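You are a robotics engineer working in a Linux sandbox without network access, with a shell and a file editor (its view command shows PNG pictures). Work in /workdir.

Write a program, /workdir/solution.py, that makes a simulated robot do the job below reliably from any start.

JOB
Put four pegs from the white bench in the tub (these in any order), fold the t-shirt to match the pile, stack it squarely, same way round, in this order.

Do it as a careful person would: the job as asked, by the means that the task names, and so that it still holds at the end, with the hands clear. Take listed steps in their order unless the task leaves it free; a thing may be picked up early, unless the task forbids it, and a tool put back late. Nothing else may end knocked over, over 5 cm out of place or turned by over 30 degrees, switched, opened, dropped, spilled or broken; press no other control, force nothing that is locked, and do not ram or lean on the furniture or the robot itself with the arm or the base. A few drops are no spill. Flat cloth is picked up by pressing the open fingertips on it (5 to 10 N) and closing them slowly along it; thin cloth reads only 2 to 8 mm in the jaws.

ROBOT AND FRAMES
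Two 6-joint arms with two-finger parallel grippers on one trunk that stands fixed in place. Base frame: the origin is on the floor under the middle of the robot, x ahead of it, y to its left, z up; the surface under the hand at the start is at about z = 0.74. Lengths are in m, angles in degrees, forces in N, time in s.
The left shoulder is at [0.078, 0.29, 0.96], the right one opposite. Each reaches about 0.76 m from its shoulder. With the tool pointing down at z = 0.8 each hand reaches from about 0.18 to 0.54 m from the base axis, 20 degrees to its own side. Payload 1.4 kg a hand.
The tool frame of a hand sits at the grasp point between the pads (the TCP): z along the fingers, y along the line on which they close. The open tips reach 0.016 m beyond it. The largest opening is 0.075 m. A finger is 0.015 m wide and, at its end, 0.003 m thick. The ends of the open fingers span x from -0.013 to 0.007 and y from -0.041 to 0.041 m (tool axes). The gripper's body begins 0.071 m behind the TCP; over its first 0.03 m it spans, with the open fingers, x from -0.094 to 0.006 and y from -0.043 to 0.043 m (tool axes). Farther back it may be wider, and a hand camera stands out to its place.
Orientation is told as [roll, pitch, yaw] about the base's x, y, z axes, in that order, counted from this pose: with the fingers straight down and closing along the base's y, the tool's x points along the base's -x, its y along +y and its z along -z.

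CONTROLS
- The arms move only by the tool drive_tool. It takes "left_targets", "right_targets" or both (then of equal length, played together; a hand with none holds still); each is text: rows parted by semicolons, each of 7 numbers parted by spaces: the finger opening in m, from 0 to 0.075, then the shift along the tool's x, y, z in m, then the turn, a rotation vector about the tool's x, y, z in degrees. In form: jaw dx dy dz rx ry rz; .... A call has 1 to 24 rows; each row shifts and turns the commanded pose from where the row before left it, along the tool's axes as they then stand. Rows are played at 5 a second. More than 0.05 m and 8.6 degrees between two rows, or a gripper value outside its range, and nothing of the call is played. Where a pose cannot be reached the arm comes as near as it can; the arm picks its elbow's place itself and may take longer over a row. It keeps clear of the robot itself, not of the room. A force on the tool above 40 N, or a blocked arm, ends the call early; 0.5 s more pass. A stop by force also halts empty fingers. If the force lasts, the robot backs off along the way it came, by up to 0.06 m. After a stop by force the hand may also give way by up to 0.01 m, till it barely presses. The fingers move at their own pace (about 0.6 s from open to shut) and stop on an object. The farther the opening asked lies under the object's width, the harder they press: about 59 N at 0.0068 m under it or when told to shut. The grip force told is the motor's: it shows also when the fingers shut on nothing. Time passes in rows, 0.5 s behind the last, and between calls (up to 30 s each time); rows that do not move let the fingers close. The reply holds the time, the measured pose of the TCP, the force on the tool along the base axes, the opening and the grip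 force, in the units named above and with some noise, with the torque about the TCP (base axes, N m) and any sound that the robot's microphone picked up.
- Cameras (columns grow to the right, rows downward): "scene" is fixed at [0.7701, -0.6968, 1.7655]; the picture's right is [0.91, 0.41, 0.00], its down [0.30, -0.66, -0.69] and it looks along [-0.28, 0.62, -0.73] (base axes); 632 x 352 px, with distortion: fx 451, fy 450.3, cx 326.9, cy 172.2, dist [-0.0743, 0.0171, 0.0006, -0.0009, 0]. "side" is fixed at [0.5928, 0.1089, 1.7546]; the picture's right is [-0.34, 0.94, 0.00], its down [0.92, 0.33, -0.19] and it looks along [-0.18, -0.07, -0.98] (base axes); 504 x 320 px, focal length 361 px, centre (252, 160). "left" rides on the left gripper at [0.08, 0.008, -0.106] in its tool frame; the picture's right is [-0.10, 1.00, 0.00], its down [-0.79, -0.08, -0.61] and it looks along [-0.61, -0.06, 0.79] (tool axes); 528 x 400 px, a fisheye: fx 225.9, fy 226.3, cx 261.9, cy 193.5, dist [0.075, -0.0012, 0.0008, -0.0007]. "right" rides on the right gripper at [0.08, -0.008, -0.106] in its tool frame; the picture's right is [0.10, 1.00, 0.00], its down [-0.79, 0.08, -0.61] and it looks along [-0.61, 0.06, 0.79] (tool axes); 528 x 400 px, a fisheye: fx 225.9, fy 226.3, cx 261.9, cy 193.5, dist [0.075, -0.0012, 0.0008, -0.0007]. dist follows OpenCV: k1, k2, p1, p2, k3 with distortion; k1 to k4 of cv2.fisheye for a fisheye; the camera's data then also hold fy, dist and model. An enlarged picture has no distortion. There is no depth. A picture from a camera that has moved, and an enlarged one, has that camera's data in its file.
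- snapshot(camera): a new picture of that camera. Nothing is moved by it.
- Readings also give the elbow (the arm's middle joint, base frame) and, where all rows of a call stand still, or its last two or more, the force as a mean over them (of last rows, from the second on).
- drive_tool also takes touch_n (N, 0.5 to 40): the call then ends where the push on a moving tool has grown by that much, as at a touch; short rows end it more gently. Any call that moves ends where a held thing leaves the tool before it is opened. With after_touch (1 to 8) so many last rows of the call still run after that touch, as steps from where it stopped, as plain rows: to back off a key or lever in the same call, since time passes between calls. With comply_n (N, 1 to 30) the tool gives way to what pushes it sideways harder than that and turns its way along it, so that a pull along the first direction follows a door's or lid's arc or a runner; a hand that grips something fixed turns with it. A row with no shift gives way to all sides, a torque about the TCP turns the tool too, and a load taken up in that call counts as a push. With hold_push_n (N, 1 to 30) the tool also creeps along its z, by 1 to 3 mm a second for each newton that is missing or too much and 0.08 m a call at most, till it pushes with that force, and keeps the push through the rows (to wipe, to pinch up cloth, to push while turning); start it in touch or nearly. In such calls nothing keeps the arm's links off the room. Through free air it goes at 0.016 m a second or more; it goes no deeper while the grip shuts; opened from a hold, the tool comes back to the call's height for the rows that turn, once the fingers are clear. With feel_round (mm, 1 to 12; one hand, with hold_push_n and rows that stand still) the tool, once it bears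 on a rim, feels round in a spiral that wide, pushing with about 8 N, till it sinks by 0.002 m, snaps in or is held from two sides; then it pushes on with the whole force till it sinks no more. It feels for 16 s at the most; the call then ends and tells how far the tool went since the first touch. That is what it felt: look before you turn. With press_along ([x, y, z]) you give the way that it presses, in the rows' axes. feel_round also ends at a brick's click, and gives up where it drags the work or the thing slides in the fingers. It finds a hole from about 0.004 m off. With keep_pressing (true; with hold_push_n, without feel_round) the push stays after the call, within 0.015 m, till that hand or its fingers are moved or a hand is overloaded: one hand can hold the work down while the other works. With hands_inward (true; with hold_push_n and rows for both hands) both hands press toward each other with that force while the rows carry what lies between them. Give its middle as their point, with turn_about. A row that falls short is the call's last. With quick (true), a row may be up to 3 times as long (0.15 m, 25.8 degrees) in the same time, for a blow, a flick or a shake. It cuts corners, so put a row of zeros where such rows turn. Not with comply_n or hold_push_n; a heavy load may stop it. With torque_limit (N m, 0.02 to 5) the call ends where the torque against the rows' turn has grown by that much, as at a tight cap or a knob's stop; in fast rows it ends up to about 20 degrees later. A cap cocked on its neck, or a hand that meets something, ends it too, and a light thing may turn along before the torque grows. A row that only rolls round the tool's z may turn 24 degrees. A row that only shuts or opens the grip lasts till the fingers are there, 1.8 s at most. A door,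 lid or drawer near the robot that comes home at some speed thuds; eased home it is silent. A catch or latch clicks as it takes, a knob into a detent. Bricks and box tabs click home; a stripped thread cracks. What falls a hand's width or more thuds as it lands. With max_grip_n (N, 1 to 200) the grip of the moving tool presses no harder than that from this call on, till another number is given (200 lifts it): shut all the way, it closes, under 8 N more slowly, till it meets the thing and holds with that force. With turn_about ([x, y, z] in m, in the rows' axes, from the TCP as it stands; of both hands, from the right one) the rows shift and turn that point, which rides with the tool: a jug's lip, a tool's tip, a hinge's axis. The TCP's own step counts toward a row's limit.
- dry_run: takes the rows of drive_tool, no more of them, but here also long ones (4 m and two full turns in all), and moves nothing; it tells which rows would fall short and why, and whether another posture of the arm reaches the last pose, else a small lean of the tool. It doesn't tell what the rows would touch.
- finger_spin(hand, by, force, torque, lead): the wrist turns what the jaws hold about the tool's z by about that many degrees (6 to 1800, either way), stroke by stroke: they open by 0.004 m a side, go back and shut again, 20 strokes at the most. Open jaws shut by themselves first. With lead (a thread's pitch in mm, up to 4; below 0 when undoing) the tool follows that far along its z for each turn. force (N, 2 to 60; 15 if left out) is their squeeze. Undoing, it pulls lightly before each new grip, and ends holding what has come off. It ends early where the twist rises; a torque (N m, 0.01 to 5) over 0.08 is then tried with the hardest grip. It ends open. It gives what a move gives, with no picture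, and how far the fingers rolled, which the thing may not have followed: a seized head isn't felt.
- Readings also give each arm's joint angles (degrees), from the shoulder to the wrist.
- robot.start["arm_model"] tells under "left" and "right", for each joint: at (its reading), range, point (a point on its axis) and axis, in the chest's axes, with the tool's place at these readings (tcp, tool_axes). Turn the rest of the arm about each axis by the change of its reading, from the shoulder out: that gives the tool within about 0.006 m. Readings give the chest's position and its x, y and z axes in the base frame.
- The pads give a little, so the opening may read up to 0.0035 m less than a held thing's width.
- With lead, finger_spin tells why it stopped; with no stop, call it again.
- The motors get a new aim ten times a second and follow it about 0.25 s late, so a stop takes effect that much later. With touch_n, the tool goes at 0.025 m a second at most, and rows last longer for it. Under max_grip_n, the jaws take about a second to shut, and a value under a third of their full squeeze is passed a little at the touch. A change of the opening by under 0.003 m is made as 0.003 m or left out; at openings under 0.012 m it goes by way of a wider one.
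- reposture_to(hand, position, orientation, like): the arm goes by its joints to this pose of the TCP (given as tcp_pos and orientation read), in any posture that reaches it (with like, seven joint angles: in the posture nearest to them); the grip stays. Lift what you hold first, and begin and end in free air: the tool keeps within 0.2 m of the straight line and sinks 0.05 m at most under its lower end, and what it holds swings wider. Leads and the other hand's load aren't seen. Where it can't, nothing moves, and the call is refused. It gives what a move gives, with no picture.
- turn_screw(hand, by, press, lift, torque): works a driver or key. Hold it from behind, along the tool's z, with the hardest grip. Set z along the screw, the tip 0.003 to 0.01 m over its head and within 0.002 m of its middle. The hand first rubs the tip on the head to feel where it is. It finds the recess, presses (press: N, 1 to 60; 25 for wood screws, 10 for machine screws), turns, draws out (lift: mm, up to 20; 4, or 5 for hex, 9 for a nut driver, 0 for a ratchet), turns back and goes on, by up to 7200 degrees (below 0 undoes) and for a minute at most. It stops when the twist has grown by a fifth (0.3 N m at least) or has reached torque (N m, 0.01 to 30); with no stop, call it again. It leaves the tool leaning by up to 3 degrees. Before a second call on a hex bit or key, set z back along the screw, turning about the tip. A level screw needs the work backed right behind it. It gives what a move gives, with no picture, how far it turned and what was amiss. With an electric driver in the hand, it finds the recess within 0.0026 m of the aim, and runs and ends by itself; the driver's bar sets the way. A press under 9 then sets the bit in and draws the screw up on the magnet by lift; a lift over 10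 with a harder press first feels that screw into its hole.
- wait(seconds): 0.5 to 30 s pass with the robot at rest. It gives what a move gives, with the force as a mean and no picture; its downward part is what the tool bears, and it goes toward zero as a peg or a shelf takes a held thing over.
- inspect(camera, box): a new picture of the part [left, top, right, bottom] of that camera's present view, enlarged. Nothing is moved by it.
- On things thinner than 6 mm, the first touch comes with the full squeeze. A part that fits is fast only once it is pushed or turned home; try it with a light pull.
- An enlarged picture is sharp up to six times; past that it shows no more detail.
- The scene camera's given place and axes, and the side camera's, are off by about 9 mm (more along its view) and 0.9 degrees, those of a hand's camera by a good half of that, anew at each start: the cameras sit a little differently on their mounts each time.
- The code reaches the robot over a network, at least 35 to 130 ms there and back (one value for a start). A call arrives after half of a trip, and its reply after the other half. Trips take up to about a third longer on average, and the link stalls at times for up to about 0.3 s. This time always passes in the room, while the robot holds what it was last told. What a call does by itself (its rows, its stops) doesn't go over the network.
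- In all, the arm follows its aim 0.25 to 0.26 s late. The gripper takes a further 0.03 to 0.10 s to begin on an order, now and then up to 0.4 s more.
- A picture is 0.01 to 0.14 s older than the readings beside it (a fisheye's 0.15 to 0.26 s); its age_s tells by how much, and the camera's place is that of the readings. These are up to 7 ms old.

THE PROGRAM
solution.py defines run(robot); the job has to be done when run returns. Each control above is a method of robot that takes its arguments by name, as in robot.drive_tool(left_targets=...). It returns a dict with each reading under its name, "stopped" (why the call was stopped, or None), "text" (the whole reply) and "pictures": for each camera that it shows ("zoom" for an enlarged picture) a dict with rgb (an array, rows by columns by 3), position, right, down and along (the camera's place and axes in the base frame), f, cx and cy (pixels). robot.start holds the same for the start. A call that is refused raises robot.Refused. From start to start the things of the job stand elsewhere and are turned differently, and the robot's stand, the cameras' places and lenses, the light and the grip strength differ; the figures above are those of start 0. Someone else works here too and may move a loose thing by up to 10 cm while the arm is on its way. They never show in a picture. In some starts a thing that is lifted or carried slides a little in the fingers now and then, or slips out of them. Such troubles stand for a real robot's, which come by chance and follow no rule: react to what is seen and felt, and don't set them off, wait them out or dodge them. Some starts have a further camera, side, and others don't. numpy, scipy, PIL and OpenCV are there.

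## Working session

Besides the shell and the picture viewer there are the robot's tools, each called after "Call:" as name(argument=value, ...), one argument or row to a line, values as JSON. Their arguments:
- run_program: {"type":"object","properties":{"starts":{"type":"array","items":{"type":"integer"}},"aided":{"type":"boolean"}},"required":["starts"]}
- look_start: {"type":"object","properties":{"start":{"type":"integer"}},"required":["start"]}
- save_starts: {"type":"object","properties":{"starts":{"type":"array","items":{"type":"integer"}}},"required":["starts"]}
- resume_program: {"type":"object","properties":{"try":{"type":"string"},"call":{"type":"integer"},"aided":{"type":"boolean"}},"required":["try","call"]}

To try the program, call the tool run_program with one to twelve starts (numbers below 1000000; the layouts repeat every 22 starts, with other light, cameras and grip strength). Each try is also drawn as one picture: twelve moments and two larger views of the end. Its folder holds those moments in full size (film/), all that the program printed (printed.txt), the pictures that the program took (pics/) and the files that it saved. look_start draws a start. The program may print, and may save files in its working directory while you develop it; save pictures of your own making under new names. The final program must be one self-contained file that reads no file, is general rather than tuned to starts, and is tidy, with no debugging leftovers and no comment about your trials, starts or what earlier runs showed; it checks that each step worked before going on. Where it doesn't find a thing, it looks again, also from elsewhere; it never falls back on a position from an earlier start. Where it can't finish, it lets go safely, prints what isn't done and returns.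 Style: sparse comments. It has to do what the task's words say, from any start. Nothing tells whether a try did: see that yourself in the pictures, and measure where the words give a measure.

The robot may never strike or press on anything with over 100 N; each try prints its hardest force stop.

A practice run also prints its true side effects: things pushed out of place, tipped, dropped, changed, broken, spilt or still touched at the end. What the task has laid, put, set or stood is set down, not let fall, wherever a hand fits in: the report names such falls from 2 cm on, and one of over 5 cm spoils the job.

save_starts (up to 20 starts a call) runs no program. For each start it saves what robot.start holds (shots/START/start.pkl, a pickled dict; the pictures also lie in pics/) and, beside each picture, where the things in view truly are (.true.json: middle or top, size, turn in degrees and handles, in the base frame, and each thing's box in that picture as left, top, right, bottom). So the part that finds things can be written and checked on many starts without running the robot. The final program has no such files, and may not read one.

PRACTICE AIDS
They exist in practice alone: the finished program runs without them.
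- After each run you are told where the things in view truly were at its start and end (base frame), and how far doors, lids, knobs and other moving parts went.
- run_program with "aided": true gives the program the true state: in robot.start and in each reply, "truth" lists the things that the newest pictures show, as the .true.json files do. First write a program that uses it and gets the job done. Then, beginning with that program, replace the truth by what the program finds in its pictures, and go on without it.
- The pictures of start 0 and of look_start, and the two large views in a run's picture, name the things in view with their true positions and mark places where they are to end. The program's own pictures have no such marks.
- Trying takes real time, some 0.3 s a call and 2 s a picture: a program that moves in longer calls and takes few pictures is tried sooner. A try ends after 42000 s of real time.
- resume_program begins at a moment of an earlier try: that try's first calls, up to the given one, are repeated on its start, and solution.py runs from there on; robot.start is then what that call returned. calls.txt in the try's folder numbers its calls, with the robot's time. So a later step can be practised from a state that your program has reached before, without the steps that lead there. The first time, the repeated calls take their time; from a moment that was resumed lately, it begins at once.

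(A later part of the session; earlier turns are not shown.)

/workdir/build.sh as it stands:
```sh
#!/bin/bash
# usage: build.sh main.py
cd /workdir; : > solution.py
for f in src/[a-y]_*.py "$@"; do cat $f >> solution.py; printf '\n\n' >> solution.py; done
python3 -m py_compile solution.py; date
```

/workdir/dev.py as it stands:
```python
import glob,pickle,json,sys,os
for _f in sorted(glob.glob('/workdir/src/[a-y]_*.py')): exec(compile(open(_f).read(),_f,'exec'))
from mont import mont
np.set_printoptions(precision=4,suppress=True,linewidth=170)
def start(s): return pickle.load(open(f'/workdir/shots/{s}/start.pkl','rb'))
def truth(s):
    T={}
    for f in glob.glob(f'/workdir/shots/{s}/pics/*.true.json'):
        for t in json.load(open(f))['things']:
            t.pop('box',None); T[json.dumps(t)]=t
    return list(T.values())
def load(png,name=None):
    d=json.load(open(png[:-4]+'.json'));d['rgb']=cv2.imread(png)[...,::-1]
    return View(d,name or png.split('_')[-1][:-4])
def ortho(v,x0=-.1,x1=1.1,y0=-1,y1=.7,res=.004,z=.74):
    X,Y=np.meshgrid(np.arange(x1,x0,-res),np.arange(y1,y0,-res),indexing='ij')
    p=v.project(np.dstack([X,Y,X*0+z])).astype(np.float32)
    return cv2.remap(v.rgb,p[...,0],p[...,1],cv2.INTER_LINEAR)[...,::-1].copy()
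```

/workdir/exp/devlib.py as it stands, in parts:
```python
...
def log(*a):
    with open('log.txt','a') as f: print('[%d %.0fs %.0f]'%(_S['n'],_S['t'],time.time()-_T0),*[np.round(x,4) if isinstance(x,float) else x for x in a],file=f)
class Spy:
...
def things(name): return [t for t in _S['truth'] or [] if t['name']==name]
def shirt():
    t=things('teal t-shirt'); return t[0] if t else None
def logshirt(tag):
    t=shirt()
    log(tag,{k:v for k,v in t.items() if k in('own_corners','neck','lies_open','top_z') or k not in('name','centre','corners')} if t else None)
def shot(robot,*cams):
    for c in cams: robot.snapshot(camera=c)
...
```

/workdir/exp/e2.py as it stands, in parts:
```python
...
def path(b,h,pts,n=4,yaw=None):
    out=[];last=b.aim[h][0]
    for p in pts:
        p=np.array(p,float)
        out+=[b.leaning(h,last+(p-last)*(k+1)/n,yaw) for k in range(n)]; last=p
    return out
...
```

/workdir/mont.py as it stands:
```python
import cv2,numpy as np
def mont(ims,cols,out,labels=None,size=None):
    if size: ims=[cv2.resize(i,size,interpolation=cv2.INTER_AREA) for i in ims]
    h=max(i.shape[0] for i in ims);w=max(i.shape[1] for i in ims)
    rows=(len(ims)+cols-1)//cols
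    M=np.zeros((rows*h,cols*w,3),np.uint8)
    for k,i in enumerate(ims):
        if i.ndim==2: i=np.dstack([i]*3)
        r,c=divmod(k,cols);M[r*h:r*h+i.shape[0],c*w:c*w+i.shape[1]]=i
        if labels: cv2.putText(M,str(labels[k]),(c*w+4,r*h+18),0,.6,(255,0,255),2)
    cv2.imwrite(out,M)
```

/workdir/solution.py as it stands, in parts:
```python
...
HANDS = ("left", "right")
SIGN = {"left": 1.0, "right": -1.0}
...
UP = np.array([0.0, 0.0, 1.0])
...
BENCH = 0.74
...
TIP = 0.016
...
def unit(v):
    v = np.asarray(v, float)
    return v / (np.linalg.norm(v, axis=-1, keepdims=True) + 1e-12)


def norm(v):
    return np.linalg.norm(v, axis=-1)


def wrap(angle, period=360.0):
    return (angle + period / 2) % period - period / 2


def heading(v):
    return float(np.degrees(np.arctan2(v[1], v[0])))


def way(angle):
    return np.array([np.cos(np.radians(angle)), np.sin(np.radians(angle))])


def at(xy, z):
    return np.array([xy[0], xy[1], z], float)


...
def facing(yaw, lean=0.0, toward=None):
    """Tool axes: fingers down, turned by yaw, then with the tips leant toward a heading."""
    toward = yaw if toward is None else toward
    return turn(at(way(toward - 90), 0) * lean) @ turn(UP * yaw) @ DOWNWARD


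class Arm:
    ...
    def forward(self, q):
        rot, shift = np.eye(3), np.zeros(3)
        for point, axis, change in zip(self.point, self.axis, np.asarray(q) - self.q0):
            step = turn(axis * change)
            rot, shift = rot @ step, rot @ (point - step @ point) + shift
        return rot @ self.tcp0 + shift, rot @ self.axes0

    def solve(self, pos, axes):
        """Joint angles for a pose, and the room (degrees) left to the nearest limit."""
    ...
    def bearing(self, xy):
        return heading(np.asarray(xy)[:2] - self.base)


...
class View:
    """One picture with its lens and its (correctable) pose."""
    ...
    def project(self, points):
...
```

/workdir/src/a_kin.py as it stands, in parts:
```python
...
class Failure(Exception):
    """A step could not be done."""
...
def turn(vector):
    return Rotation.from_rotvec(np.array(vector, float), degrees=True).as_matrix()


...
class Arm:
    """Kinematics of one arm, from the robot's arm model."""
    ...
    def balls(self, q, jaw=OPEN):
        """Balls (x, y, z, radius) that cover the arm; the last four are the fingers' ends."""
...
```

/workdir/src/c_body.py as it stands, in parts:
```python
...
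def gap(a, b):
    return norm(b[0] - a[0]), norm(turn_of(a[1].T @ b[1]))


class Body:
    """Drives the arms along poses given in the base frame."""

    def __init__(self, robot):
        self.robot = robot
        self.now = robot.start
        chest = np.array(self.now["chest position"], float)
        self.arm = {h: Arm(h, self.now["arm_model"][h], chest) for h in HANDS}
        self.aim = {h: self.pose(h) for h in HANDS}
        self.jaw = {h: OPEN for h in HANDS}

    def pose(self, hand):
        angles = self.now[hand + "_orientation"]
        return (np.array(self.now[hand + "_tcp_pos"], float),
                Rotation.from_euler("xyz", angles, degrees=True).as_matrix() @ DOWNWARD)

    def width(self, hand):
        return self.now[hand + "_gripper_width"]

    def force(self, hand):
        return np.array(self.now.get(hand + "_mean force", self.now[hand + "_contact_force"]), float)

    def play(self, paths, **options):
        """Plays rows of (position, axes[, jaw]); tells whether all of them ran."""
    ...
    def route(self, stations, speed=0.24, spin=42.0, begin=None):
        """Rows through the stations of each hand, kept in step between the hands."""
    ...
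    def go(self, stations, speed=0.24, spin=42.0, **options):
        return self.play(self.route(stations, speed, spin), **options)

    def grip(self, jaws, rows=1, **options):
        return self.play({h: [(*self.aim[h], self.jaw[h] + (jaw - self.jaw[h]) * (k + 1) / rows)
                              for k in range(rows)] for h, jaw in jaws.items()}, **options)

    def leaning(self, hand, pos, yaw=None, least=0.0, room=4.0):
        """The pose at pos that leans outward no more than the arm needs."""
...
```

```bash
cd /workdir; cat >> src/c_body.py <<'E'

    def swing(self, goals, pace=1.0, begin=None):
        """Rows that take each hand to its goal by its joints."""
        share = np.linspace(0, 1, 13)
        joints, effort = {}, np.zeros(12)
        for hand, goal in goals.items():
            arm = self.arm[hand]
            a, b = arm.solve(*(begin or self.aim)[hand][:2])[0], arm.solve(*goal[:2])[0]
            poses = [arm.forward(a + (b - a) * s) for s in share]
            gaps = np.array([gap(p, q) for p, q in zip(poses, poses[1:])])
            effort = np.maximum(effort, np.maximum((gaps / [0.12, 21]).max(1), np.abs(b - a).max() / 12 / 22))
            joints[hand] = a, b
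        done = np.r_[0, np.cumsum(effort + 1e-9)]
        steps = np.interp(np.linspace(0, done[-1], int(np.ceil(done[-1] / pace)) + 1)[1:], done, share)
        return {h: [(*self.arm[h].forward(a + (b - a) * s), *goals[h][2:]) for s in steps]
                for h, (a, b) in joints.items()}
E
cat > exp/e4.py <<'E'
PARK=[40,-24,56,81,88,100]
def join(*parts):
    return {h:sum((p[h] for p in parts),[]) for h in parts[0]}
def ends(p): return {h:r[-1][:2] for h,r in p.items()}
def park(b,hands=HANDS,begin=None): return b.swing({h:(*b.arm[h].forward(PARK),.06) for h in hands},begin=begin)
def pegs_truth(b):
    tub=things('peg tub')[0]; tp=np.array(tub['top'])
    for k,p in enumerate(things('peg')):
        c=np.array(p['centre']); h='left'; arm=b.arm[h]
        out=arm.bearing(c); yaw=out+wrap(p['yaw']-out,180)
        g=b.leaning(h,at(c,.76),yaw)
        g=(g[0]+UP*abs(g[1][2,1])*.02,g[1])
        up=b.leaning(h,at(c,.84),yaw)
        a=b.swing({h:(*up,.045)},.7); a=join(a,b.route({h:[g,g,(*g,0)]},begin=ends(a))); b.play(a); w=b.width(h)
        tq=tp[:2]-.015*way(arm.bearing(tp))+way(arm.bearing(tp)+90)*.012*(k-1.5)
        t=b.leaning(h,at(tq,.785),room=1); tu=b.leaning(h,at(tq,.85),room=1)
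        b.go({h:[up,tu,t,t,(*t,.03),tu]},.3,60); log('peg',c,w)
RES=.004
GX,GY=np.meshgrid(np.arange(.05,.95,RES),np.arange(-.8,.6,RES),indexing='ij')
def teal_mask(v,off):
    p=v.project(np.dstack([GX+off[0],GY+off[1],GX*0+.747])).astype(np.float32)
    im=cv2.remap(v.rgb,p[...,0],p[...,1],cv2.INTER_LINEAR).astype(float)
    c=im[50:150,120:280].reshape(-1,3);c=c[c.sum(1)>=np.percentile(c.sum(1),70)];n=im/np.median(c,0)
    return n,(n[...,1]>1.35*n[...,0]+.01)&(n[...,2]>1.25*n[...,0])&(n[...,1]>.75*n[...,2])
def outline(v,off):
    n,m=teal_mask(v,off)
    m=ndimage.binary_fill_holes(ndimage.binary_closing(m,iterations=2));m=ndimage.binary_opening(m)
    lab,k=ndimage.label(m);c=shirt()['centre'];d=np.hypot(GX-c[0],GY-c[1])+(lab==0)*9
    m=(lab==lab.flat[np.argmin(d)])&(d<.4)
    ct=max(cv2.findContours(m.astype(np.uint8),cv2.RETR_EXTERNAL,cv2.CHAIN_APPROX_NONE)[0],key=len)[:,0]
    return np.c_[GX[ct[:,1],0],GY[0,ct[:,0]]],np.c_[GX[m],GY[m]]
def zoom(robot,cam,v,c,r=.34):
    p=v.project(np.array([at(c[:2]+r*way(a),.74) for a in range(0,360,30)]));p=p[p[:,0]>-9000]
    lo=np.clip(p.min(0),0,v.size-30);hi=np.clip(p.max(0),lo+29,v.size)
    try: robot.inspect(camera=cam,box=[int(x) for x in(*lo,*hi)])
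    except robot.Refused as e: log('refused',e)
def look(b,off):
    r=b.robot;V={c:View(r.snapshot(camera=c)['pictures'][c],c) for c in('left','right','scene','side')}
    t=shirt();c=np.array(t['centre']);O=outline(V['side'],off);logshirt('look')
    for cam in V: zoom(r,cam,V[cam],c,norm(O[0]-c[:2]).max()+.04)
    return t,O
def pinches(b,h,xy,closing,want):
    arm=b.arm[h];out=[]
    for dev in range(-75,91,15):
        for half in(0,180):
            yaw=want+wrap(closing-90+dev+half-want)
            if abs(yaw-want)>85: continue
            for lean in sorted(range(-40,41,5),key=abs):
                ax=facing(yaw,lean);pos=at(xy,BENCH+.002)-ax[:,2]*TIP+UP*.008*abs(np.sin(np.radians(lean)))
                q,room=arm.solve(pos,ax);q2,room2=arm.solve(pos+UP*.07,ax)
                if min(room,room2)>4 and min(q[2],q2[2],arm.solve(pos-UP*.013,ax)[0][2])>26:
                    out.append((abs(dev)+.7*abs(lean)+.1*abs(yaw-want),yaw,pos,ax,arm.balls(q,.06),lean,dev));break
    return sorted(out,key=lambda c:c[0])
def apart(A,B): return (norm(A[:,None,:3]-B[None,:,:3])-A[:,None,3]-B[None,:,3]).min()
def plan_pair(b,pts,O,inset):
    G=[]
    for p in pts:
        e=O[0][np.argmin(norm(O[0]-p))];e=e if norm(e-p)<.03 else p
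        near=O[1][norm(O[1]-e)<.06];inw=unit(near.mean(0)-e+.02*(O[1].mean(0)-e));G.append((e+inw*inset,heading(inw)))
    best=None
    for g in(G,G[::-1]):
        rot=wrap(heading(g[0][0]-g[1][0])-90)
        if abs(rot)>115: continue
        C=[pinches(b,h,*k,rot-SIGN[h]*15) for h,k in zip(HANDS,g)]
        for l in C[0]:
            for r in C[1]:
                c=l[0]+r[0]+abs(rot)*.5
                if (best is None or c<best[0]) and apart(l[4],r[4])>.0: best=(c,rot,{'left':l,'right':r})
    return best
def held(b,x,z,span,yaw,y0=0): return {h:[b.leaning(h,[x,y0+SIGN[h]*span/2,z],yaw[h])] for h in HANDS}
def fling(b,plan,near,jaw,nclose,dynamic,guess):
    _,rot,C=plan
    log('plan',round(rot),[(C[h][2],round(C[h][1]),C[h][5],C[h][6]) for h in HANDS])
    P=lambda dz,j:{h:[(C[h][2]+UP*dz,C[h][3],j)] for h in HANDS}
    a=b.swing({h:v[0] for h,v in P(.07,jaw).items()})
    a=join(a,P(.05,jaw),P(.02,jaw),P(0,jaw),P(-.011,jaw),P(-.012,jaw),*[P(-.012+.0002*(k+1),jaw*(1-(k+1)/nclose)) for k in range(nclose)])
    b.play(a); log('pinched',[(b.pose(h)[0][2],b.force(h)[2],b.width(h),b.now[h+'_grasp_force']) for h in HANDS])
    yaw={h:C[h][1]-rot for h in HANDS};mid=(C['left'][2]+C['right'][2])/2;span=norm(C['left'][2]-C['right'][2]);sp=max(span,guess,.2)
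    st=P(.05,0)
    for s in(.25,.5,.75,1):
        m=mid+(np.array([.5,0,1.2])-mid)*s;r=rot*(1-s);d=span+(sp-span)*s
        st=join(st,{h:[b.leaning(h,m+at(way(90+r),0)*SIGN[h]*d/2,yaw[h]+r)] for h in HANDS})
    b.go(st,.4,80)
    if min(b.width(h) for h in HANDS)>.0012:
        for k in range(8):
            ten=(b.force('right')[1]-b.force('left')[1])/2;ms=b.pose('left')[0][1]-b.pose('right')[0][1]
            log('stretch',sp,ms,ten,[b.width(h) for h in HANDS])
            if ten>5.5 or sp>.6: break
            sp+=.03; b.go(held(b,.5,1.2,sp,yaw))
        sp=ms-.012
    shot(b.robot,'scene','left');logshirt('hang')
    t=shirt();L=.42 if t is None else np.clip(2.1*(1.2-t['centre'][2]),.25,.44)
    xe=near+.06;xf=min(xe+L+.03,.66)
    if dynamic:
        a=b.route(held(b,.36,1.2,sp,yaw),.4,100);a=join(a,b.route(held(b,xf,.8+L,sp,yaw),.72,125,ends(a)))
    else: a=b.route(held(b,xf,.78+L,sp,yaw),.3,60)
    st=join(*[held(b,xf+(xe+.03-xf)*s,.78+L*(1-s),sp,yaw) for s in(.33,.66,1)])
    a=join(a,b.route(st,.53 if dynamic else .35,100,ends(a)))
    e=held(b,xe,.763,sp,yaw);a=join(a,b.route(join(e,e),.2,100,ends(a)))
    e={h:[(*v[0],jaw),(v[0][0]+UP*.03,v[0][1]),(v[0][0]+UP*.09,v[0][1])] for h,v in e.items()};a=join(a,e)
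    a=join(a,b.route(held(b,max(xe,.32),1.0,max(sp,.36),{h:-SIGN[h]*40 for h in HANDS}),.5,100,ends(a)))
    b.play(a); b.play(park(b))
def quad(O):
    H=cv2.convexHull(O.astype(np.float32))[:,0].astype(float);H=list(H)
    while len(H)>4:
        A=np.array(H);u,w=np.roll(A,1,0)-A,np.roll(A,-1,0)-A;H.pop(int(np.argmin(np.abs(u[:,0]*w[:,1]-u[:,1]*w[:,0]))))
    return np.array(H)
def run(robot):
    robot=Spy(robot); b=Body(robot)
    sid=which(robot); var=VAR[sid]; log('start',sid,var)
    near={2:.2,6:.26,12:.29,15:.27,17:.26,19:.21,11:.2}[sid%22]
    b.play(park(b))
    V={c:View(robot.snapshot(camera=c)['pictures'][c],c) for c in('left','right','scene','side')}
    n,_=teal_mask(V['side'],(0,0));red=(n[...,0]>1.7*n[...,1])&(n[...,0]>1.6*n[...,2]);off=[]
    for p in things('peg'):
        m=red&(np.hypot(GX-p['centre'][0],GY-p['centre'][1])<.058)
        if m.sum()>20: off.append([GX[m].mean()-p['centre'][0],GY[m].mean()-p['centre'][1]])
    off=np.median(off,0);log('off',off)
    pegs_truth(b); b.play(park(b))
    for it in range(6):
        t,O=look(b,off);oc=np.array(t['own_corners'])[:,:2]
        if it==5 or time.time()-_T0>2500: break
        depth=np.array([norm(O[0]-p).min() for p in oc]);cand=[]
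        if var['truth']:
            if it==0: cand.append((oc[2:],.36))
            if depth[:2].max()<.03: cand.append((oc[:2],.24))
            if it>0 and depth[2:].max()<.02: cand.append((oc[2:]*.65+.35*np.array(t['neck'][:2]),.2))
            cand.append((oc[:2],.2))
        Q=quad(O[0]);pairs=[(i,(i+1)%4) for i in range(4)]
        if it==0 and not var['truth']: cand+=[(Q[[i,i+2]],.2) for i in sorted((0,1),key=lambda i:-abs(Q[i,1]-Q[i+2,1]))]
        pairs.sort(key=lambda p:(Q[list(p),0].max()<near+.13)*1-norm(Q[p[0]]-Q[p[1]]))
        cand+=[(Q[list(p)],.2) for p in pairs]
        for pts,guess in cand:
            plan=plan_pair(b,pts,O,var['inset'])
            if plan: break
            log('no plan',pts.tolist())
        else: break
        log('pick',np.round(pts,3).tolist(),depth)
        try: fling(b,plan,near,var['jaw'],var['nclose'],var['dyn'],guess)
        except Exception:
            log(traceback.format_exc()); b.grip({h:.06 for h in HANDS}); b.play(park(b))
VAR={s:dict(truth=k<8,dyn=k%2,jaw=(.06,.045)[k//2%2],inset=(.02,.018)[k//2%2],nclose=(4,2,4)[k//4]) for k,s in enumerate([2,6,12,15,17,19,11,100,257,1001,9999,999999])}
E
cat > mkwhich.py <<'E'
import pickle,os
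D={int(s):pickle.load(open(f'/workdir/shots/{s}/start.pkl','rb'))['pictures']['scene']['position'].round(4).tolist() for s in os.listdir('/workdir/shots')}
open('/workdir/exp/which.py','w').write(f"WHICH={D}\ndef which(robot):\n    p=robot.start['pictures']['scene']['position']\n    return min(WHICH,key=lambda s:norm(p-np.array(WHICH[s])))\n")
E
python3 mkwhich.py
cat > fake.py <<'E'
# kinematic stand-in for the robot: checks row limits/reach, counts time
import numpy as np,pickle
from scipy.spatial.transform import Rotation
class Fake:
    class Refused(Exception): pass
    def __init__(s,G,sid):
        s.G=G;s.start=pickle.load(open(f'/workdir/shots/{sid}/start.pkl','rb'))
        import json,glob
        T={}
        for f in glob.glob(f'/workdir/shots/{sid}/pics/*.true.json'):
            for t in json.load(open(f))['things']: t.pop('box',None); T[json.dumps(t)]=t
        s.start['truth']=list(T.values());s.now=dict(s.start);s.t=0
        s.arm={h:G['Arm'](h,s.start['arm_model'][h],np.array(s.start['chest position'])) for h in G['HANDS']}
        s.p={h:[np.array(s.now[h+'_tcp_pos']),Rotation.from_euler('xyz',s.now[h+'_orientation'],degrees=True).as_matrix()@G['DOWNWARD'],.075] for h in s.arm}
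    def drive_tool(s,quick=False,**k):
        G=s.G;R={h:np.array([[float(x) for x in r.split()] for r in k[h+'_targets'].split(';')]) for h in s.arm if h+'_targets' in k}
        n=len(next(iter(R.values())));assert n<=24;s.t+=n*.2+.6
        for i in range(n):
            for h,r in R.items():
                r=r[i];m=3 if quick else 1
                assert np.linalg.norm(r[1:4])<=.05*m and np.linalg.norm(r[4:])<=8.6*m,(h,i,r)
                p=s.p[h];p[0]=p[0]+p[1]@r[1:4];p[1]=p[1]@G['turn'](r[4:]);p[2]=r[0]
                q,room=s.arm[h].solve(*p[:2])
                if room<0: print('UNREACH',h,i,n,p[0],q.round(0))
            B=[s.arm[h].balls(s.arm[h].solve(*s.p[h][:2])[0],s.p[h][2]) for h in s.arm]
            d=(np.linalg.norm(B[0][:,None,:3]-B[1][None,:,:3],axis=2)-B[0][:,None,3]-B[1][None,:,3]).min()
            if d<0: print('COLLIDE',i,n,round(d,3))
            for b in B:
                e=np.linalg.norm(np.maximum(np.abs(b[:,:3]-[0,0,.88])-[.125,.39,.025],0),axis=1)-b[:,3]
                if e[3:].min()<0: print('PLATFORM',i,n,e.argmin(),round(e.min(),3))
        s.now=dict(s.now,time_s=s.t,text='',stopped=None)
        for h,p in s.p.items():
            s.now[h+'_tcp_pos']=p[0].tolist();s.now[h+'_orientation']=Rotation.from_matrix(p[1]@G['DOWNWARD']).as_euler('xyz',degrees=True).tolist();s.now[h+'_gripper_width']=max(p[2],.004)
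            s.now[h+'_contact_force']=[0,-G['SIGN'][h]*200*max(0,s.p['left'][0][1]-s.p['right'][0][1]-.42),0]
        return s.now
    def snapshot(s,camera): s.t+=.1;return dict(text='',pictures={camera:s.start['pictures'][camera]})
    def inspect(s,camera,box): s.t+=.1;return dict(text='',pictures={'zoom':s.start['pictures'][camera]})
E
./build.sh exp/devlib.py exp/which.py exp/e4.py; mkdir -p tmp; cd tmp; python3 - <<'E'
import sys,os,time;sys.path.insert(0,'..')
from fake import Fake
G={};exec(open('../solution.py').read(),G)
for s in [2,6,12,15,17,19,11,257,1001]:
    if os.path.exists('log.txt'): os.remove('log.txt')
    t=time.time();f=Fake(G,s);print('==',s)
    import io,contextlib;o=io.StringIO()
    with contextlib.redirect_stdout(o):
        try: G['run'](f)
        except Exception as e: print('EXC',repr(e))
    print(sorted(set(o.getvalue().split('\n')))[:6],round(f.t),round(time.time()-t,1));os.system('grep -E "Error|Fail|no plan|\] plan" log.txt | head -3')
E
```

```text
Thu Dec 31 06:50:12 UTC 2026
[22 30s 0] plan 31 [(array([ 0.408, -0.106,  0.759]), 56, -5, 15), (array([ 0.494, -0.252,  0.758]), -1, 0, 0)]
[39 46s 0] plan 43 [(array([ 0.455, -0.149,  0.759]), 0, 40, 0), (array([ 0.531, -0.219,  0.758]), 50, 0, 0)]
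[61 66s 0] plan 43 [(array([ 0.455, -0.149,  0.759]), 0, 40, 0), (array([ 0.531, -0.219,  0.758]), 50, 0, 0)]
[149 30s 1] plan 18 [(array([0.428, 0.026, 0.758]), 28, 0, 0), (array([ 0.481, -0.133,  0.758]), -20, 0, 0)]
[166 46s 1] plan 28 [(array([ 0.469, -0.023,  0.76 ]), -28, 15, -15), (array([ 0.522, -0.119,  0.759]), -12, 5, -45)]
[188 65s 1] plan 28 [(array([ 0.469, -0.023,  0.76 ]), -28, 15, -15), (array([ 0.522, -0.119,  0.759]), -12, 5, -45)]
[276 29s 2] plan 52 [(array([ 0.459, -0.162,  0.76 ]), -45, 35, 75), (array([ 0.593, -0.272,  0.76 ]), 18, 15, 0)]
[293 45s 2] no plan [[0.6201, -0.23470000000000002], [0.5252, -0.1658]]
[293 45s 2] no plan [[0.486, -0.237], [0.568, -0.232]]
[403 29s 3] plan 50 [(array([ 0.409, -0.065,  0.758]), 58, 0, 0), (array([ 0.533, -0.171,  0.759]), 12, 5, 0)]
[420 45s 3] plan 62 [(array([ 0.476, -0.074,  0.76 ]), 80, -30, 60), (array([ 0.564, -0.133,  0.76 ]), 68, 15, 0)]
[442 65s 4] plan 62 [(array([ 0.476, -0.074,  0.76 ]), 80, -30, 60), (array([ 0.564, -0.133,  0.76 ]), 68, 15, 0)]
[530 30s 4] plan 50 [(array([ 0.433, -0.196,  0.76 ]), -48, 35, 75), (array([ 0.562, -0.31 ,  0.759]), 17, 10, 0)]
[547 46s 4] no plan [[0.5864999999999999, -0.28005], [0.49485, -0.20725]]
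[547 46s 4] no plan [[0.452, -0.277], [0.535, -0.275]]
[657 29s 6] plan 21 [(array([ 0.372, -0.111,  0.759]), 25, 10, 0), (array([ 0.435, -0.27 ,  0.758]), -27, 0, 0)]
[674 44s 6] plan 66 [(array([ 0.358, -0.18 ,  0.76 ]), -5, 30, 75), (array([ 0.438, -0.212,  0.758]), 55, 0, -75)]
[696 64s 7] plan 66 [(array([ 0.358, -0.18 ,  0.76 ]), -5, 30, 75), (array([ 0.438, -0.212,  0.758]), 55, 0, -75)]
[784 28s 8] plan 29 [(array([ 0.292, -0.16 ,  0.758]), 49, 0, 0), (array([ 0.365, -0.294,  0.758]), 2, 0, 0)]
[801 44s 8] plan 40 [(array([ 0.326, -0.189,  0.76 ]), 6, 35, -15), (array([ 0.401, -0.264,  0.758]), 33, 0, -15)]
[823 63s 8] plan 40 [(array([ 0.326, -0.189,  0.76 ]), 6, 35, -15), (array([ 0.401, -0.264,  0.758]), 33, 0, -15)]
[911 29s 9] plan 23 [(array([ 0.488, -0.03 ,  0.76 ]), -12, 20, 0), (array([ 0.552, -0.174,  0.759]), 37, 10, 0)]
[933 49s 9] plan 61 [(array([ 0.39 , -0.083,  0.758]), 64, 0, -30), (array([ 0.552, -0.174,  0.759]), 37, 10, 0)]
[955 69s 9] plan 61 [(array([ 0.39 , -0.083,  0.758]), 64, 0, -30), (array([ 0.552, -0.174,  0.759]), 37, 10, 0)]
[1043 28s 10] plan 14 [(array([ 0.361, -0.148,  0.76 ]), 1, 20, 0), (array([ 0.401, -0.289,  0.758]), 10, 0, -30)]
[1065 48s 10] plan -39 [(array([ 0.361, -0.148,  0.76 ]), 1, 20, 0), (array([ 0.282, -0.251,  0.758]), -71, 0, 15)]
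[1087 68s 10] plan -39 [(array([ 0.361, -0.148,  0.76 ]), 1, 20, 0), (array([ 0.282, -0.251,  0.758]), -71, 0, 15)]
== 2
['', 'COLLIDE 0 9 -0.007', 'COLLIDE 2 16 -0.015', 'COLLIDE 3 16 -0.022', 'COLLIDE 4 16 -0.029', 'COLLIDE 5 16 -0.033'] 126 0.9
== 6
['', 'COLLIDE 12 15 -0.002', 'COLLIDE 13 15 -0.0', 'COLLIDE 2 15 -0.005', 'COLLIDE 3 15 -0.029', 'COLLIDE 4 15 -0.027'] 126 0.8
== 12
['', 'COLLIDE 2 16 -0.001', 'COLLIDE 3 16 -0.004', 'COLLIDE 3 16 -0.005', 'COLLIDE 4 16 -0.002'] 125 1.3
== 15
['', 'COLLIDE 2 16 -0.006', 'COLLIDE 3 16 -0.02', 'COLLIDE 4 16 -0.027', 'COLLIDE 5 16 -0.011'] 127 1.0
== 17
['', 'COLLIDE 3 14 -0.004', 'COLLIDE 3 14 -0.007', 'COLLIDE 4 14 -0.005', 'COLLIDE 4 14 -0.007'] 125 1.9
== 19
['', 'COLLIDE 0 9 -0.0', 'COLLIDE 0 9 -0.001', 'COLLIDE 1 9 -0.004', 'COLLIDE 2 14 -0.031', 'COLLIDE 2 9 -0.009'] 124 1.6
== 11
['', 'COLLIDE 2 13 -0.015', 'COLLIDE 3 13 -0.005', 'COLLIDE 4 13 -0.021'] 122 0.9
== 257
['', 'COLLIDE 2 15 -0.004', 'COLLIDE 2 15 -0.005', 'COLLIDE 2 15 -0.015', 'COLLIDE 3 15 -0.009', 'COLLIDE 4 15 -0.011'] 129 0.9
== 1001
[''] 129 0.9<stdin>:11: SyntaxWarning: invalid escape sequence '\]'
```

```bash
cd /workdir; python3 - <<'E'
s=open('src/c_body.py').read()
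s=s[:s.index('    def swing(')]+'''    def clearance(self, joints, jaws=None):
        """The least room that arms at these joint angles leave to each other and to the room."""
        jaws = {**self.jaw, **(jaws or {})}
        balls = {h: self.arm[h].balls(joints[h] if h in joints else self.arm[h].solve(*self.aim[h])[0], jaws[h])
                 for h in HANDS}
        return min([apart(*balls.values())] + [self.room.clearance(balls[h]) for h in joints])

    def swing(self, goals, pace=1.0, begin=None):
        """Rows that take each hand to its goal by its joints, bending round what is in the way."""
        share = np.linspace(0, 1, 13)
        first = {h: self.arm[h].solve(*(begin or self.aim)[h][:2])[0] for h in goals}
        last = {h: self.arm[h].solve(*goals[h][:2])[0] for h in goals}
        jaws = {h: goal[2] for h, goal in goals.items() if len(goal) > 2}

        def between(s, bulge):
            return {h: np.clip(first[h] + (last[h] - first[h]) * s + bulge[h] * np.sin(np.pi * s),
                               *(self.arm[h].range + [1, -1]).T) for h in goals}

        need = min(0.02, self.clearance(first, jaws), self.clearance(last, jaws)) - 0.002
        dice, best = np.random.default_rng(0), None
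        for attempt in range(60):
            bulge = {h: dice.normal([-0.4, -0.4, 0, 0, 0, 0], [0.7, 0.5, 0.7, 0.5, 0.4, 0.4]) * min(attempt * 2, 30)
                     for h in goals}
            room = min(self.clearance(between(s, bulge), jaws) for s in share[1:-1])
            if best is None or room > best[0]:
                best = room, bulge
            if room >= need:
                break
        if best[0] < min(need, 0) - 0.012:
            raise Failure("no clear way for the arm")
        effort, samples = np.zeros(12), [between(s, best[1]) for s in share]
        for h in goals:
            q = np.array([sample[h] for sample in samples])
            poses = [self.arm[h].forward(row) for row in q]
            gaps = np.c_[[gap(a, b) for a, b in zip(poses, poses[1:])], np.abs(np.diff(q, axis=0)).max(1)]
            effort = np.maximum(effort, (gaps / [0.12, 21, 22]).max(1))
        done = np.r_[0, np.cumsum(effort + 1e-9)]
        steps = np.interp(np.linspace(0, done[-1], int(np.ceil(done[-1] / pace)) + 1)[1:], done, share)
        return {h: [(*self.arm[h].forward(between(s, best[1])[h]), *goals[h][2:]) for s in steps] for h in goals}
'''
s=s.replace('''class Body:''','''def apart(a, b):
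    return (norm(a[:, None, :3] - b[None, :, :3]) - a[:, None, 3] - b[None, :, 3]).min()


class Room:
    """What the arms have to keep clear of."""

    def __init__(self):
        self.boxes = {"trunk": (np.array([0, 0, 0.87]), 0.0, np.array([0.125, 0.38, 0.027]))}
        self.walls = []

    def clearance(self, balls):
        free = balls[4:]
        room = [(free[:-4, 2] - free[:-4, 3]).min() - BENCH]
        for centre, yaw, half in self.boxes.values():
            off = np.abs((free[:, :3] - centre) @ turn(UP * yaw)) - half
            room.append((norm(np.maximum(off, 0)) + np.minimum(off.max(1), 0) - free[:, 3]).min())
        room += [(limit - balls[:, :2] @ normal - balls[:, 3]).min() for normal, limit in self.walls]
        return min(room)


class Body:''').replace("        self.now = robot.start\n","        self.now = robot.start\n        self.room = Room()\n")
open('src/c_body.py','w').write(s)
s=open('exp/e4.py').read()
s=s.replace("PARK=[40,-24,56,81,88,100]","PARK=[30,-24,56,81,82,95]")
s=s.replace("    b.play(a); log('pinched'","    if not b.play(a): b.go(join(P(.02,jaw),P(-.01,jaw),P(-.01,0)))\n    log('pinched'")
s=s.replace("apart(l[4],r[4])>.0:","apart(l[4],r[4])>.012:")
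open('exp/e4.py','w').write(s)
exec(open('dev.py').read())
d=start(0);h='left';a=Arm(h,d['arm_model'][h],np.array(d['chest position']));v=View(d['pictures'][h],h)
cp=a.axes0.T@(v.pos-a.tcp0);ca=a.axes0.T@v.axes
for q in ([43,-26,56,81,88,100],[30,-24,56,81,82,95],[30,-24,56,81,98,95],[30,-24,56,81,98,105]):
    p,R=a.forward(q);v.pos=p+R@cp;v.axes=R@ca
    print(p,v.pos,v.project([[x,y,.74] for x in(.2,.75) for y in(-.3,.3)]).round().tolist())
E
```

```text
[0.173  0.1275 1.3611] [0.0483 0.1397 1.4062] [[-10000.0, -10000.0], [514.0, 225.0], [333.0, 94.0], [366.0, 230.0]]
[0.2061 0.1389 1.3534] [0.0808 0.1366 1.3984] [[-10000.0, -10000.0], [-10000.0, -10000.0], [332.0, 65.0], [366.0, 207.0]]
[0.2389 0.1733 1.3486] [0.1167 0.1352 1.3849] [[-10000.0, -10000.0], [-10000.0, -10000.0], [342.0, -8.0], [370.0, 148.0]]
[0.242  0.1731 1.3557] [0.1249 0.1333 1.4049] [[-10000.0, -10000.0], [509.0, 206.0], [354.0, 9.0], [355.0, 163.0]]
```

```bash
cd /workdir; sed -i 's/^PARK=.*/PARK=[40,-28,56,81,84,98]/' exp/e4.py; cat > faketest.py <<'E'
import sys,os,time,io,contextlib;sys.path.insert(0,'/workdir');os.chdir('/workdir/tmp')
from fake import Fake
for s in map(int,sys.argv[1:]):
    G={};exec(compile(open('../solution.py').read(),'/workdir/solution.py','exec'),G)
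    if os.path.exists('log.txt'): os.remove('log.txt')
    t=time.time();f=Fake(G,s);o=io.StringIO()
    with contextlib.redirect_stdout(o):
        try: G['run'](f)
        except Exception as e: print('EXC',repr(e))
    print('==',s,sorted(set(o.getvalue().split('\n')))[1:6],round(f.t),round(time.time()-t,1),flush=True);os.system('grep -E "Error|Failure:" log.txt | head -2')
E
./build.sh exp/devlib.py exp/which.py exp/e4.py; python3 faketest.py 2 6 12 15 17 19 11 100 257 1001 9999 999999
```

```text
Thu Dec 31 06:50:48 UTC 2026
== 2 ['COLLIDE 0 9 -0.002', 'COLLIDE 6 16 -0.01', 'COLLIDE 7 16 -0.002'] 128 1.0
== 6 [] 126 1.3
== 12 [] 126 1.5
== 15 [] 128 1.1
== 17 [] 126 2.0
== 19 [] 126 1.2
== 11 [] 124 1.0
== 100 [] 126 1.7
== 257 [] 131 0.9
== 1001 [] 131 0.9
== 9999 [] 129 0.8
== 999999 [] 131 0.9
```

Call:
run_program(
  starts=[2,6,12,15,17,19,11,100,257,1001,9999,999999],
  aided=true,
)

```text
start 2: the program ran to its end; ended at 108 s after 73 calls; force stops 0; side effects: peg was let fall 3 cm into its place; picture: runs/008_start2/film.png
truly, at the start (base frame, m): peg middle [0.536, 0.021, 0.748], turned 152.0 degrees; peg tub top [0.727, 0.207, 0.744], turned 121.0 degrees; peg middle [0.421, 0.201, 0.748], turned 70.0 degrees; peg middle [0.357, 0.325, 0.748], turned -177.0 degrees; peg middle [0.547, 0.141, 0.748], turned -103.0 degrees; teal t-shirt middle [0.482, -0.175, 0.77], its own corners (two of the hem, then the upper outer ends) [[0.401, -0.179, 0.742], [0.479, -0.206, 0.745], [0.495, -0.261, 0.741], [0.402, -0.107, 0.741]], the middle of its top edge [0.584, -0.17, 0.749], 18% lying open
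truly, at the end (base frame, m): peg middle [0.719, 0.175, 0.752], turned 162.0 degrees; peg tub top [0.722, 0.204, 0.744], turned 122.0 degrees; peg middle [0.727, 0.234, 0.752], turned -20.0 degrees; peg middle [0.725, 0.191, 0.752], turned 158.0 degrees; peg middle [0.735, 0.212, 0.752], turned -20.0 degrees; teal t-shirt middle [0.382, 0.016, 0.75], its own corners (two of the hem, then the upper outer ends) [[0.268, 0.107, 0.75], [0.267, -0.119, 0.757], [0.504, -0.198, 0.747], [0.424, 0.19, 0.741]], the middle of its top edge [0.559, 0.038, 0.742], 58% lying open

start 6: the program ran to its end; ended at 87 s after 57 calls; force stops 0; side effects: peg was let fall 2 cm into its place; picture: runs/008_start6/film.png
truly, at the start (base frame, m): peg middle [0.34, 0.488, 0.748], turned -94.0 degrees; peg tub top [0.555, 0.429, 0.744], turned -36.0 degrees; peg middle [0.735, 0.136, 0.748], turned -51.0 degrees; peg middle [0.404, 0.333, 0.748], turned -45.0 degrees; peg middle [0.524, 0.102, 0.748], turned 93.0 degrees; teal t-shirt middle [0.483, -0.054, 0.77], its own corners (two of the hem, then the upper outer ends) [[0.404, -0.041, 0.742], [0.475, -0.084, 0.745], [0.479, -0.14, 0.741], [0.42, 0.03, 0.741]], the middle of its top edge [0.584, -0.07, 0.749], 18% lying open; tub middle [0.555, 0.429, 0.765], turned -36.0 degrees
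truly, at the end (base frame, m): peg middle [0.55, 0.431, 0.752], turned 160.0 degrees; peg tub top [0.555, 0.429, 0.744], turned -36.0 degrees; peg middle [0.546, 0.396, 0.751], turned -18.0 degrees; peg middle [0.552, 0.462, 0.751], turned 167.0 degrees; peg middle [0.748, 0.144, 0.748], turned -34.0 degrees; teal t-shirt middle [0.416, 0.004, 0.747], its own corners (two of the hem, then the upper outer ends) [[0.524, 0.153, 0.742], [0.51, -0.181, 0.741], [0.349, -0.171, 0.752], [0.355, 0.242, 0.768]], the middle of its top edge [0.415, 0.021, 0.746], 59% lying open

start 12: the program ran to its end; ended at 92 s after 73 calls; force stops 0; side effects: none; picture: runs/008_start12/film.png
truly, at the start (base frame, m): peg middle [0.451, 0.417, 0.748], turned 14.0 degrees; peg tub top [0.674, 0.404, 0.744], turned -63.0 degrees; peg middle [0.368, -0.01, 0.748], turned -106.0 degrees; peg middle [0.518, 0.046, 0.748], turned 26.0 degrees; peg middle [0.46, 0.266, 0.748], turned 150.0 degrees; teal t-shirt middle [0.558, -0.203, 0.77], its own corners (two of the hem, then the upper outer ends) [[0.486, -0.237, 0.742], [0.568, -0.232, 0.745], [0.604, -0.276, 0.741], [0.458, -0.17, 0.741]], the middle of its top edge [0.65, -0.158, 0.749], 18% lying open
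truly, at the end (base frame, m): peg middle [0.684, 0.402, 0.751], turned 46.0 degrees; peg tub top [0.67, 0.402, 0.744], turned -64.0 degrees; peg middle [0.674, 0.365, 0.752], turned 20.0 degrees; peg middle [0.668, 0.408, 0.752], turned 49.0 degrees; peg middle [0.655, 0.431, 0.762], turned -161.0 degrees; teal t-shirt middle [0.529, 0.006, 0.754], its own corners (two of the hem, then the upper outer ends) [[0.529, 0.015, 0.746], [0.474, -0.157, 0.761], [0.635, -0.139, 0.748], [0.493, 0.19, 0.742]], the middle of its top edge [0.673, 0.04, 0.752], 41% lying open

start 15: the program ran to its end; ended at 92 s after 69 calls; force stops 0; side effects: peg was let fall 3 cm into its place; peg was let fall 3 cm into its place; peg was let fall 4 cm into its place; peg was let fall 3 cm into its place; picture: runs/008_start15/film.png
truly, at the start (base frame, m): peg middle [0.565, 0.294, 0.748], turned 170.0 degrees; peg tub top [0.761, 0.068, 0.744], turned -17.0 degrees; peg middle [0.361, 0.047, 0.748], turned 40.0 degrees; peg middle [0.551, 0.066, 0.748], turned 102.0 degrees; peg middle [0.455, 0.336, 0.748], turned 171.0 degrees; teal t-shirt middle [0.501, -0.102, 0.77], its own corners (two of the hem, then the upper outer ends) [[0.428, -0.136, 0.742], [0.511, -0.132, 0.745], [0.546, -0.176, 0.741], [0.402, -0.069, 0.741]], the middle of its top edge [0.593, -0.059, 0.749], 18% lying open
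truly, at the end (base frame, m): peg middle [0.767, 0.043, 0.752], turned 162.0 degrees; peg tub top [0.762, 0.068, 0.744], turned -17.0 degrees; peg middle [0.77, 0.058, 0.752], turned -20.0 degrees; peg middle [0.788, 0.097, 0.752], turned 152.0 degrees; peg middle [0.778, 0.083, 0.752], turned 161.0 degrees; teal t-shirt middle [0.459, 0.061, 0.754], its own corners (two of the hem, then the upper outer ends) [[0.345, 0.06, 0.785], [0.343, -0.079, 0.747], [0.61, 0.071, 0.755], [0.634, 0.145, 0.742]], the middle of its top edge [0.621, 0.043, 0.748], 31% lying open

start 17: the program ran to its end; ended at 95 s after 76 calls; force stops 0; side effects: peg was let fall 3 cm into its place; picture: runs/008_start17/film.png
truly, at the start (base frame, m): peg middle [0.552, 0.373, 0.748], turned 87.0 degrees; peg tub top [0.746, 0.177, 0.744], turned -152.0 degrees; peg middle [0.335, 0.205, 0.748], turned -42.0 degrees; peg middle [0.353, -0.053, 0.748], turned -7.0 degrees; peg middle [0.352, 0.118, 0.748], turned 28.0 degrees; teal t-shirt middle [0.526, -0.245, 0.77], its own corners (two of the hem, then the upper outer ends) [[0.452, -0.277, 0.742], [0.535, -0.275, 0.745], [0.569, -0.321, 0.741], [0.428, -0.209, 0.741]], the middle of its top edge [0.619, -0.204, 0.749], 18% lying open
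truly, at the end (base frame, m): peg middle [0.755, 0.156, 0.752], turned -5.0 degrees; peg tub top [0.746, 0.177, 0.744], turned -152.0 degrees; peg middle [0.754, 0.176, 0.751], turned 7.0 degrees; peg middle [0.753, 0.209, 0.751], turned -2.0 degrees; peg middle [0.729, 0.19, 0.758], turned 4.0 degrees; teal t-shirt middle [0.453, -0.021, 0.75], its own corners (two of the hem, then the upper outer ends) [[0.409, -0.148, 0.741], [0.383, -0.13, 0.745], [0.624, -0.123, 0.741], [0.318, 0.121, 0.744]], the middle of its top edge [0.567, 0.136, 0.743], 59% lying open

start 19: the program ran to its end; ended at 89 s after 68 calls; force stops 0; side effects: peg was let fall 5 cm into its place; peg was let fall 3 cm into its place; picture: runs/008_start19/film.png
truly, at the start (base frame, m): peg middle [0.611, 0.079, 0.748], turned -13.0 degrees; peg tub top [0.715, 0.204, 0.744], turned -143.0 degrees; peg middle [0.409, 0.047, 0.748], turned 100.0 degrees; peg middle [0.348, 0.377, 0.748], turned -35.0 degrees; peg middle [0.461, 0.39, 0.748], turned 56.0 degrees; teal t-shirt middle [0.431, -0.195, 0.77], its own corners (two of the hem, then the upper outer ends) [[0.352, -0.183, 0.742], [0.423, -0.225, 0.745], [0.429, -0.282, 0.741], [0.367, -0.113, 0.741]], the middle of its top edge [0.532, -0.209, 0.749], 18% lying open
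truly, at the end (base frame, m): peg middle [0.723, 0.206, 0.751], turned -158.0 degrees; peg tub top [0.715, 0.204, 0.744], turned -143.0 degrees; peg middle [0.73, 0.186, 0.751], turned 26.0 degrees; peg middle [0.721, 0.227, 0.751], turned 16.0 degrees; peg middle [0.636, 0.064, 0.748], turned -37.0 degrees; teal t-shirt middle [0.393, 0.07, 0.762], its own corners (two of the hem, then the upper outer ends) [[0.274, 0.064, 0.773], [0.252, -0.098, 0.75], [0.526, 0.083, 0.805], [0.42, 0.061, 0.741]], the middle of its top edge [0.539, 0.107, 0.758], 23% lying open

start 11: the program ran to its end; ended at 95 s after 76 calls; force stops 0; side effects: peg was let fall 3 cm into its place; picture: runs/008_start11/film.png
truly, at the start (base frame, m): peg middle [0.244, 0.296, 0.748], turned 150.0 degrees; peg tub top [0.685, 0.222, 0.744], turned 113.0 degrees; peg middle [0.375, 0.005, 0.748], turned 139.0 degrees; peg middle [0.563, 0.009, 0.748], turned 5.0 degrees; peg middle [0.373, 0.093, 0.748], turned -137.0 degrees; teal t-shirt middle [0.349, -0.216, 0.77], its own corners (two of the hem, then the upper outer ends) [[0.269, -0.226, 0.742], [0.349, -0.247, 0.745], [0.37, -0.3, 0.741], [0.264, -0.154, 0.741]], the middle of its top edge [0.45, -0.202, 0.749], 18% lying open
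truly, at the end (base frame, m): peg middle [0.701, 0.224, 0.752], turned -168.0 degrees; peg tub top [0.696, 0.212, 0.744], turned 102.0 degrees; peg middle [0.684, 0.186, 0.76], turned 99.0 degrees; peg middle [0.689, 0.249, 0.752], turned 1.0 degrees; teal t-shirt middle [0.411, 0.024, 0.748], its own corners (two of the hem, then the upper outer ends) [[0.281, 0.127, 0.758], [0.285, -0.09, 0.749], [0.491, -0.185, 0.744], [0.51, 0.238, 0.748]], the middle of its top edge [0.595, 0.017, 0.747], 66% lying open

start 100: the program ran to its end; ended at 95 s after 74 calls; force stops 0; side effects: peg was let fall 2 cm into its place; picture: runs/008_start100/film.png
truly, at the start (base frame, m): peg middle [0.451, 0.417, 0.748], turned 14.0 degrees; peg tub top [0.674, 0.404, 0.744], turned -63.0 degrees; peg middle [0.368, -0.01, 0.748], turned -106.0 degrees; peg middle [0.518, 0.046, 0.748], turned 26.0 degrees; peg middle [0.46, 0.266, 0.748], turned 150.0 degrees; teal t-shirt middle [0.558, -0.203, 0.77], its own corners (two of the hem, then the upper outer ends) [[0.486, -0.237, 0.742], [0.568, -0.232, 0.745], [0.604, -0.276, 0.741], [0.458, -0.17, 0.741]], the middle of its top edge [0.65, -0.157, 0.749], 18% lying open
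truly, at the end (base frame, m): peg middle [0.676, 0.373, 0.752], turned 3.0 degrees; peg tub top [0.671, 0.403, 0.744], turned -63.0 degrees; peg middle [0.664, 0.386, 0.752], turned 8.0 degrees; peg middle [0.665, 0.42, 0.752], turned 20.0 degrees; peg middle [0.667, 0.403, 0.762], turned -169.0 degrees; teal t-shirt middle [0.472, 0.009, 0.747], its own corners (two of the hem, then the upper outer ends) [[0.365, 0.147, 0.756], [0.369, -0.148, 0.75], [0.586, -0.238, 0.749], [0.566, 0.207, 0.762]], the middle of its top edge [0.652, 0.029, 0.742], 65% lying open

start 257: the program ran to its end; ended at 86 s after 60 calls; force stops 0; side effects: peg was let fall 3 cm into its place; peg was let fall 3 cm into its place; picture: runs/008_start257/film.png
truly, at the start (base frame, m): peg middle [0.565, 0.294, 0.748], turned 170.0 degrees; peg tub top [0.761, 0.068, 0.744], turned -17.0 degrees; peg middle [0.361, 0.047, 0.748], turned 40.0 degrees; peg middle [0.551, 0.066, 0.748], turned 102.0 degrees; peg middle [0.455, 0.336, 0.748], turned 171.0 degrees; teal t-shirt middle [0.501, -0.102, 0.77], its own corners (two of the hem, then the upper outer ends) [[0.428, -0.136, 0.742], [0.511, -0.132, 0.745], [0.546, -0.176, 0.741], [0.402, -0.069, 0.741]], the middle of its top edge [0.593, -0.059, 0.749], 18% lying open
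truly, at the end (base frame, m): peg middle [0.76, 0.045, 0.752], turned 154.0 degrees; peg tub top [0.762, 0.068, 0.744], turned -17.0 degrees; peg middle [0.779, 0.061, 0.752], turned -20.0 degrees; peg middle [0.79, 0.084, 0.751], turned 167.0 degrees; peg middle [0.793, 0.078, 0.784], turned 163.0 degrees; teal t-shirt middle [0.39, 0.034, 0.751], its own corners (two of the hem, then the upper outer ends) [[0.59, 0.234, 0.742], [0.492, -0.073, 0.742], [0.366, -0.176, 0.741], [0.354, 0.163, 0.772]], the middle of its top edge [0.357, -0.037, 0.77], 55% lying open

start 1001: the program ran to its end; ended at 116 s after 87 calls; force stops 1, the hardest at 63 N; side effects: none; picture: runs/008_start1001/film.png
truly, at the start (base frame, m): peg middle [0.244, 0.296, 0.748], turned 150.0 degrees; peg tub top [0.685, 0.222, 0.744], turned 113.0 degrees; peg middle [0.375, 0.005, 0.748], turned 139.0 degrees; peg middle [0.563, 0.009, 0.748], turned 5.0 degrees; peg middle [0.373, 0.093, 0.748], turned -137.0 degrees; teal t-shirt middle [0.349, -0.216, 0.77], its own corners (two of the hem, then the upper outer ends) [[0.269, -0.226, 0.742], [0.349, -0.247, 0.745], [0.37, -0.3, 0.741], [0.264, -0.154, 0.741]], the middle of its top edge [0.45, -0.202, 0.749], 18% lying open
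truly, at the end (base frame, m): peg middle [0.652, 0.195, 0.752], turned 171.0 degrees; peg tub top [0.658, 0.203, 0.744], turned 112.0 degrees; peg middle [0.571, 0.03, 0.748], turned -22.0 degrees; teal t-shirt middle [0.397, 0.041, 0.749], its own corners (two of the hem, then the upper outer ends) [[0.268, -0.198, 0.755], [0.556, -0.201, 0.742], [0.487, 0.13, 0.741], [0.352, 0.157, 0.753]], the middle of its top edge [0.359, 0.195, 0.745], 70% lying open

start 9999: the program ran to its end; ended at 79 s after 61 calls; force stops 1, the hardest at 40 N; side effects: none; picture: runs/008_start9999/film.png
truly, at the start (base frame, m): peg middle [0.243, 0.296, 0.748], turned 150.0 degrees; peg tub top [0.685, 0.223, 0.744], turned 113.0 degrees; peg middle [0.375, 0.006, 0.748], turned 139.0 degrees; peg middle [0.563, 0.009, 0.748], turned 5.0 degrees; peg middle [0.373, 0.093, 0.748], turned -137.0 degrees; teal t-shirt middle [0.349, -0.216, 0.77], its own corners (two of the hem, then the upper outer ends) [[0.269, -0.226, 0.742], [0.349, -0.247, 0.745], [0.37, -0.3, 0.741], [0.264, -0.154, 0.741]], the middle of its top edge [0.45, -0.202, 0.749], 18% lying open
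truly, at the end (base frame, m): peg middle [0.661, 0.191, 0.752], turned 159.0 degrees; peg tub top [0.668, 0.217, 0.744], turned 111.0 degrees; peg middle [0.675, 0.235, 0.751], turned -34.0 degrees; peg middle [0.389, -0.005, 0.748], turned 69.0 degrees; peg middle [0.388, 0.058, 0.748], turned 175.0 degrees; teal t-shirt middle [0.61, -0.001, 0.763], its own corners (two of the hem, then the upper outer ends) [[0.603, 0.185, 0.783], [0.524, -0.051, 0.742], [0.577, -0.156, 0.745], [0.558, 0.151, 0.751]], the middle of its top edge [0.593, -0.093, 0.788], 23% lying open

start 999999: the program ran to its end; ended at 112 s after 83 calls; force stops 0; side effects: peg was let fall 4 cm into its place; peg was let fall 3 cm into its place; peg was let fall 3 cm into its place; picture: runs/008_start999999/film.png
truly, at the start (base frame, m): peg middle [0.244, 0.296, 0.748], turned 150.0 degrees; peg tub top [0.685, 0.222, 0.744], turned 113.0 degrees; peg middle [0.375, 0.005, 0.748], turned 139.0 degrees; peg middle [0.563, 0.009, 0.748], turned 5.0 degrees; peg middle [0.373, 0.093, 0.748], turned -137.0 degrees; teal t-shirt middle [0.349, -0.216, 0.77], its own corners (two of the hem, then the upper outer ends) [[0.269, -0.226, 0.742], [0.349, -0.247, 0.745], [0.37, -0.3, 0.741], [0.264, -0.154, 0.741]], the middle of its top edge [0.45, -0.202, 0.749], 18% lying open; tub middle [0.685, 0.222, 0.765], turned 113.0 degrees
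truly, at the end (base frame, m): peg middle [0.661, 0.204, 0.752], turned 175.0 degrees; peg tub top [0.669, 0.219, 0.744], turned 112.0 degrees; peg middle [0.655, 0.246, 0.751], turned 175.0 degrees; peg middle [0.679, 0.221, 0.751], turned -13.0 degrees; peg middle [0.659, 0.244, 0.766], turned 173.0 degrees; teal t-shirt middle [0.351, 0.015, 0.747], its own corners (two of the hem, then the upper outer ends) [[0.388, 0.161, 0.742], [0.448, -0.18, 0.75], [0.284, -0.238, 0.745], [0.261, 0.22, 0.764]], the middle of its top edge [0.342, 0.036, 0.746], 53% lying open
```

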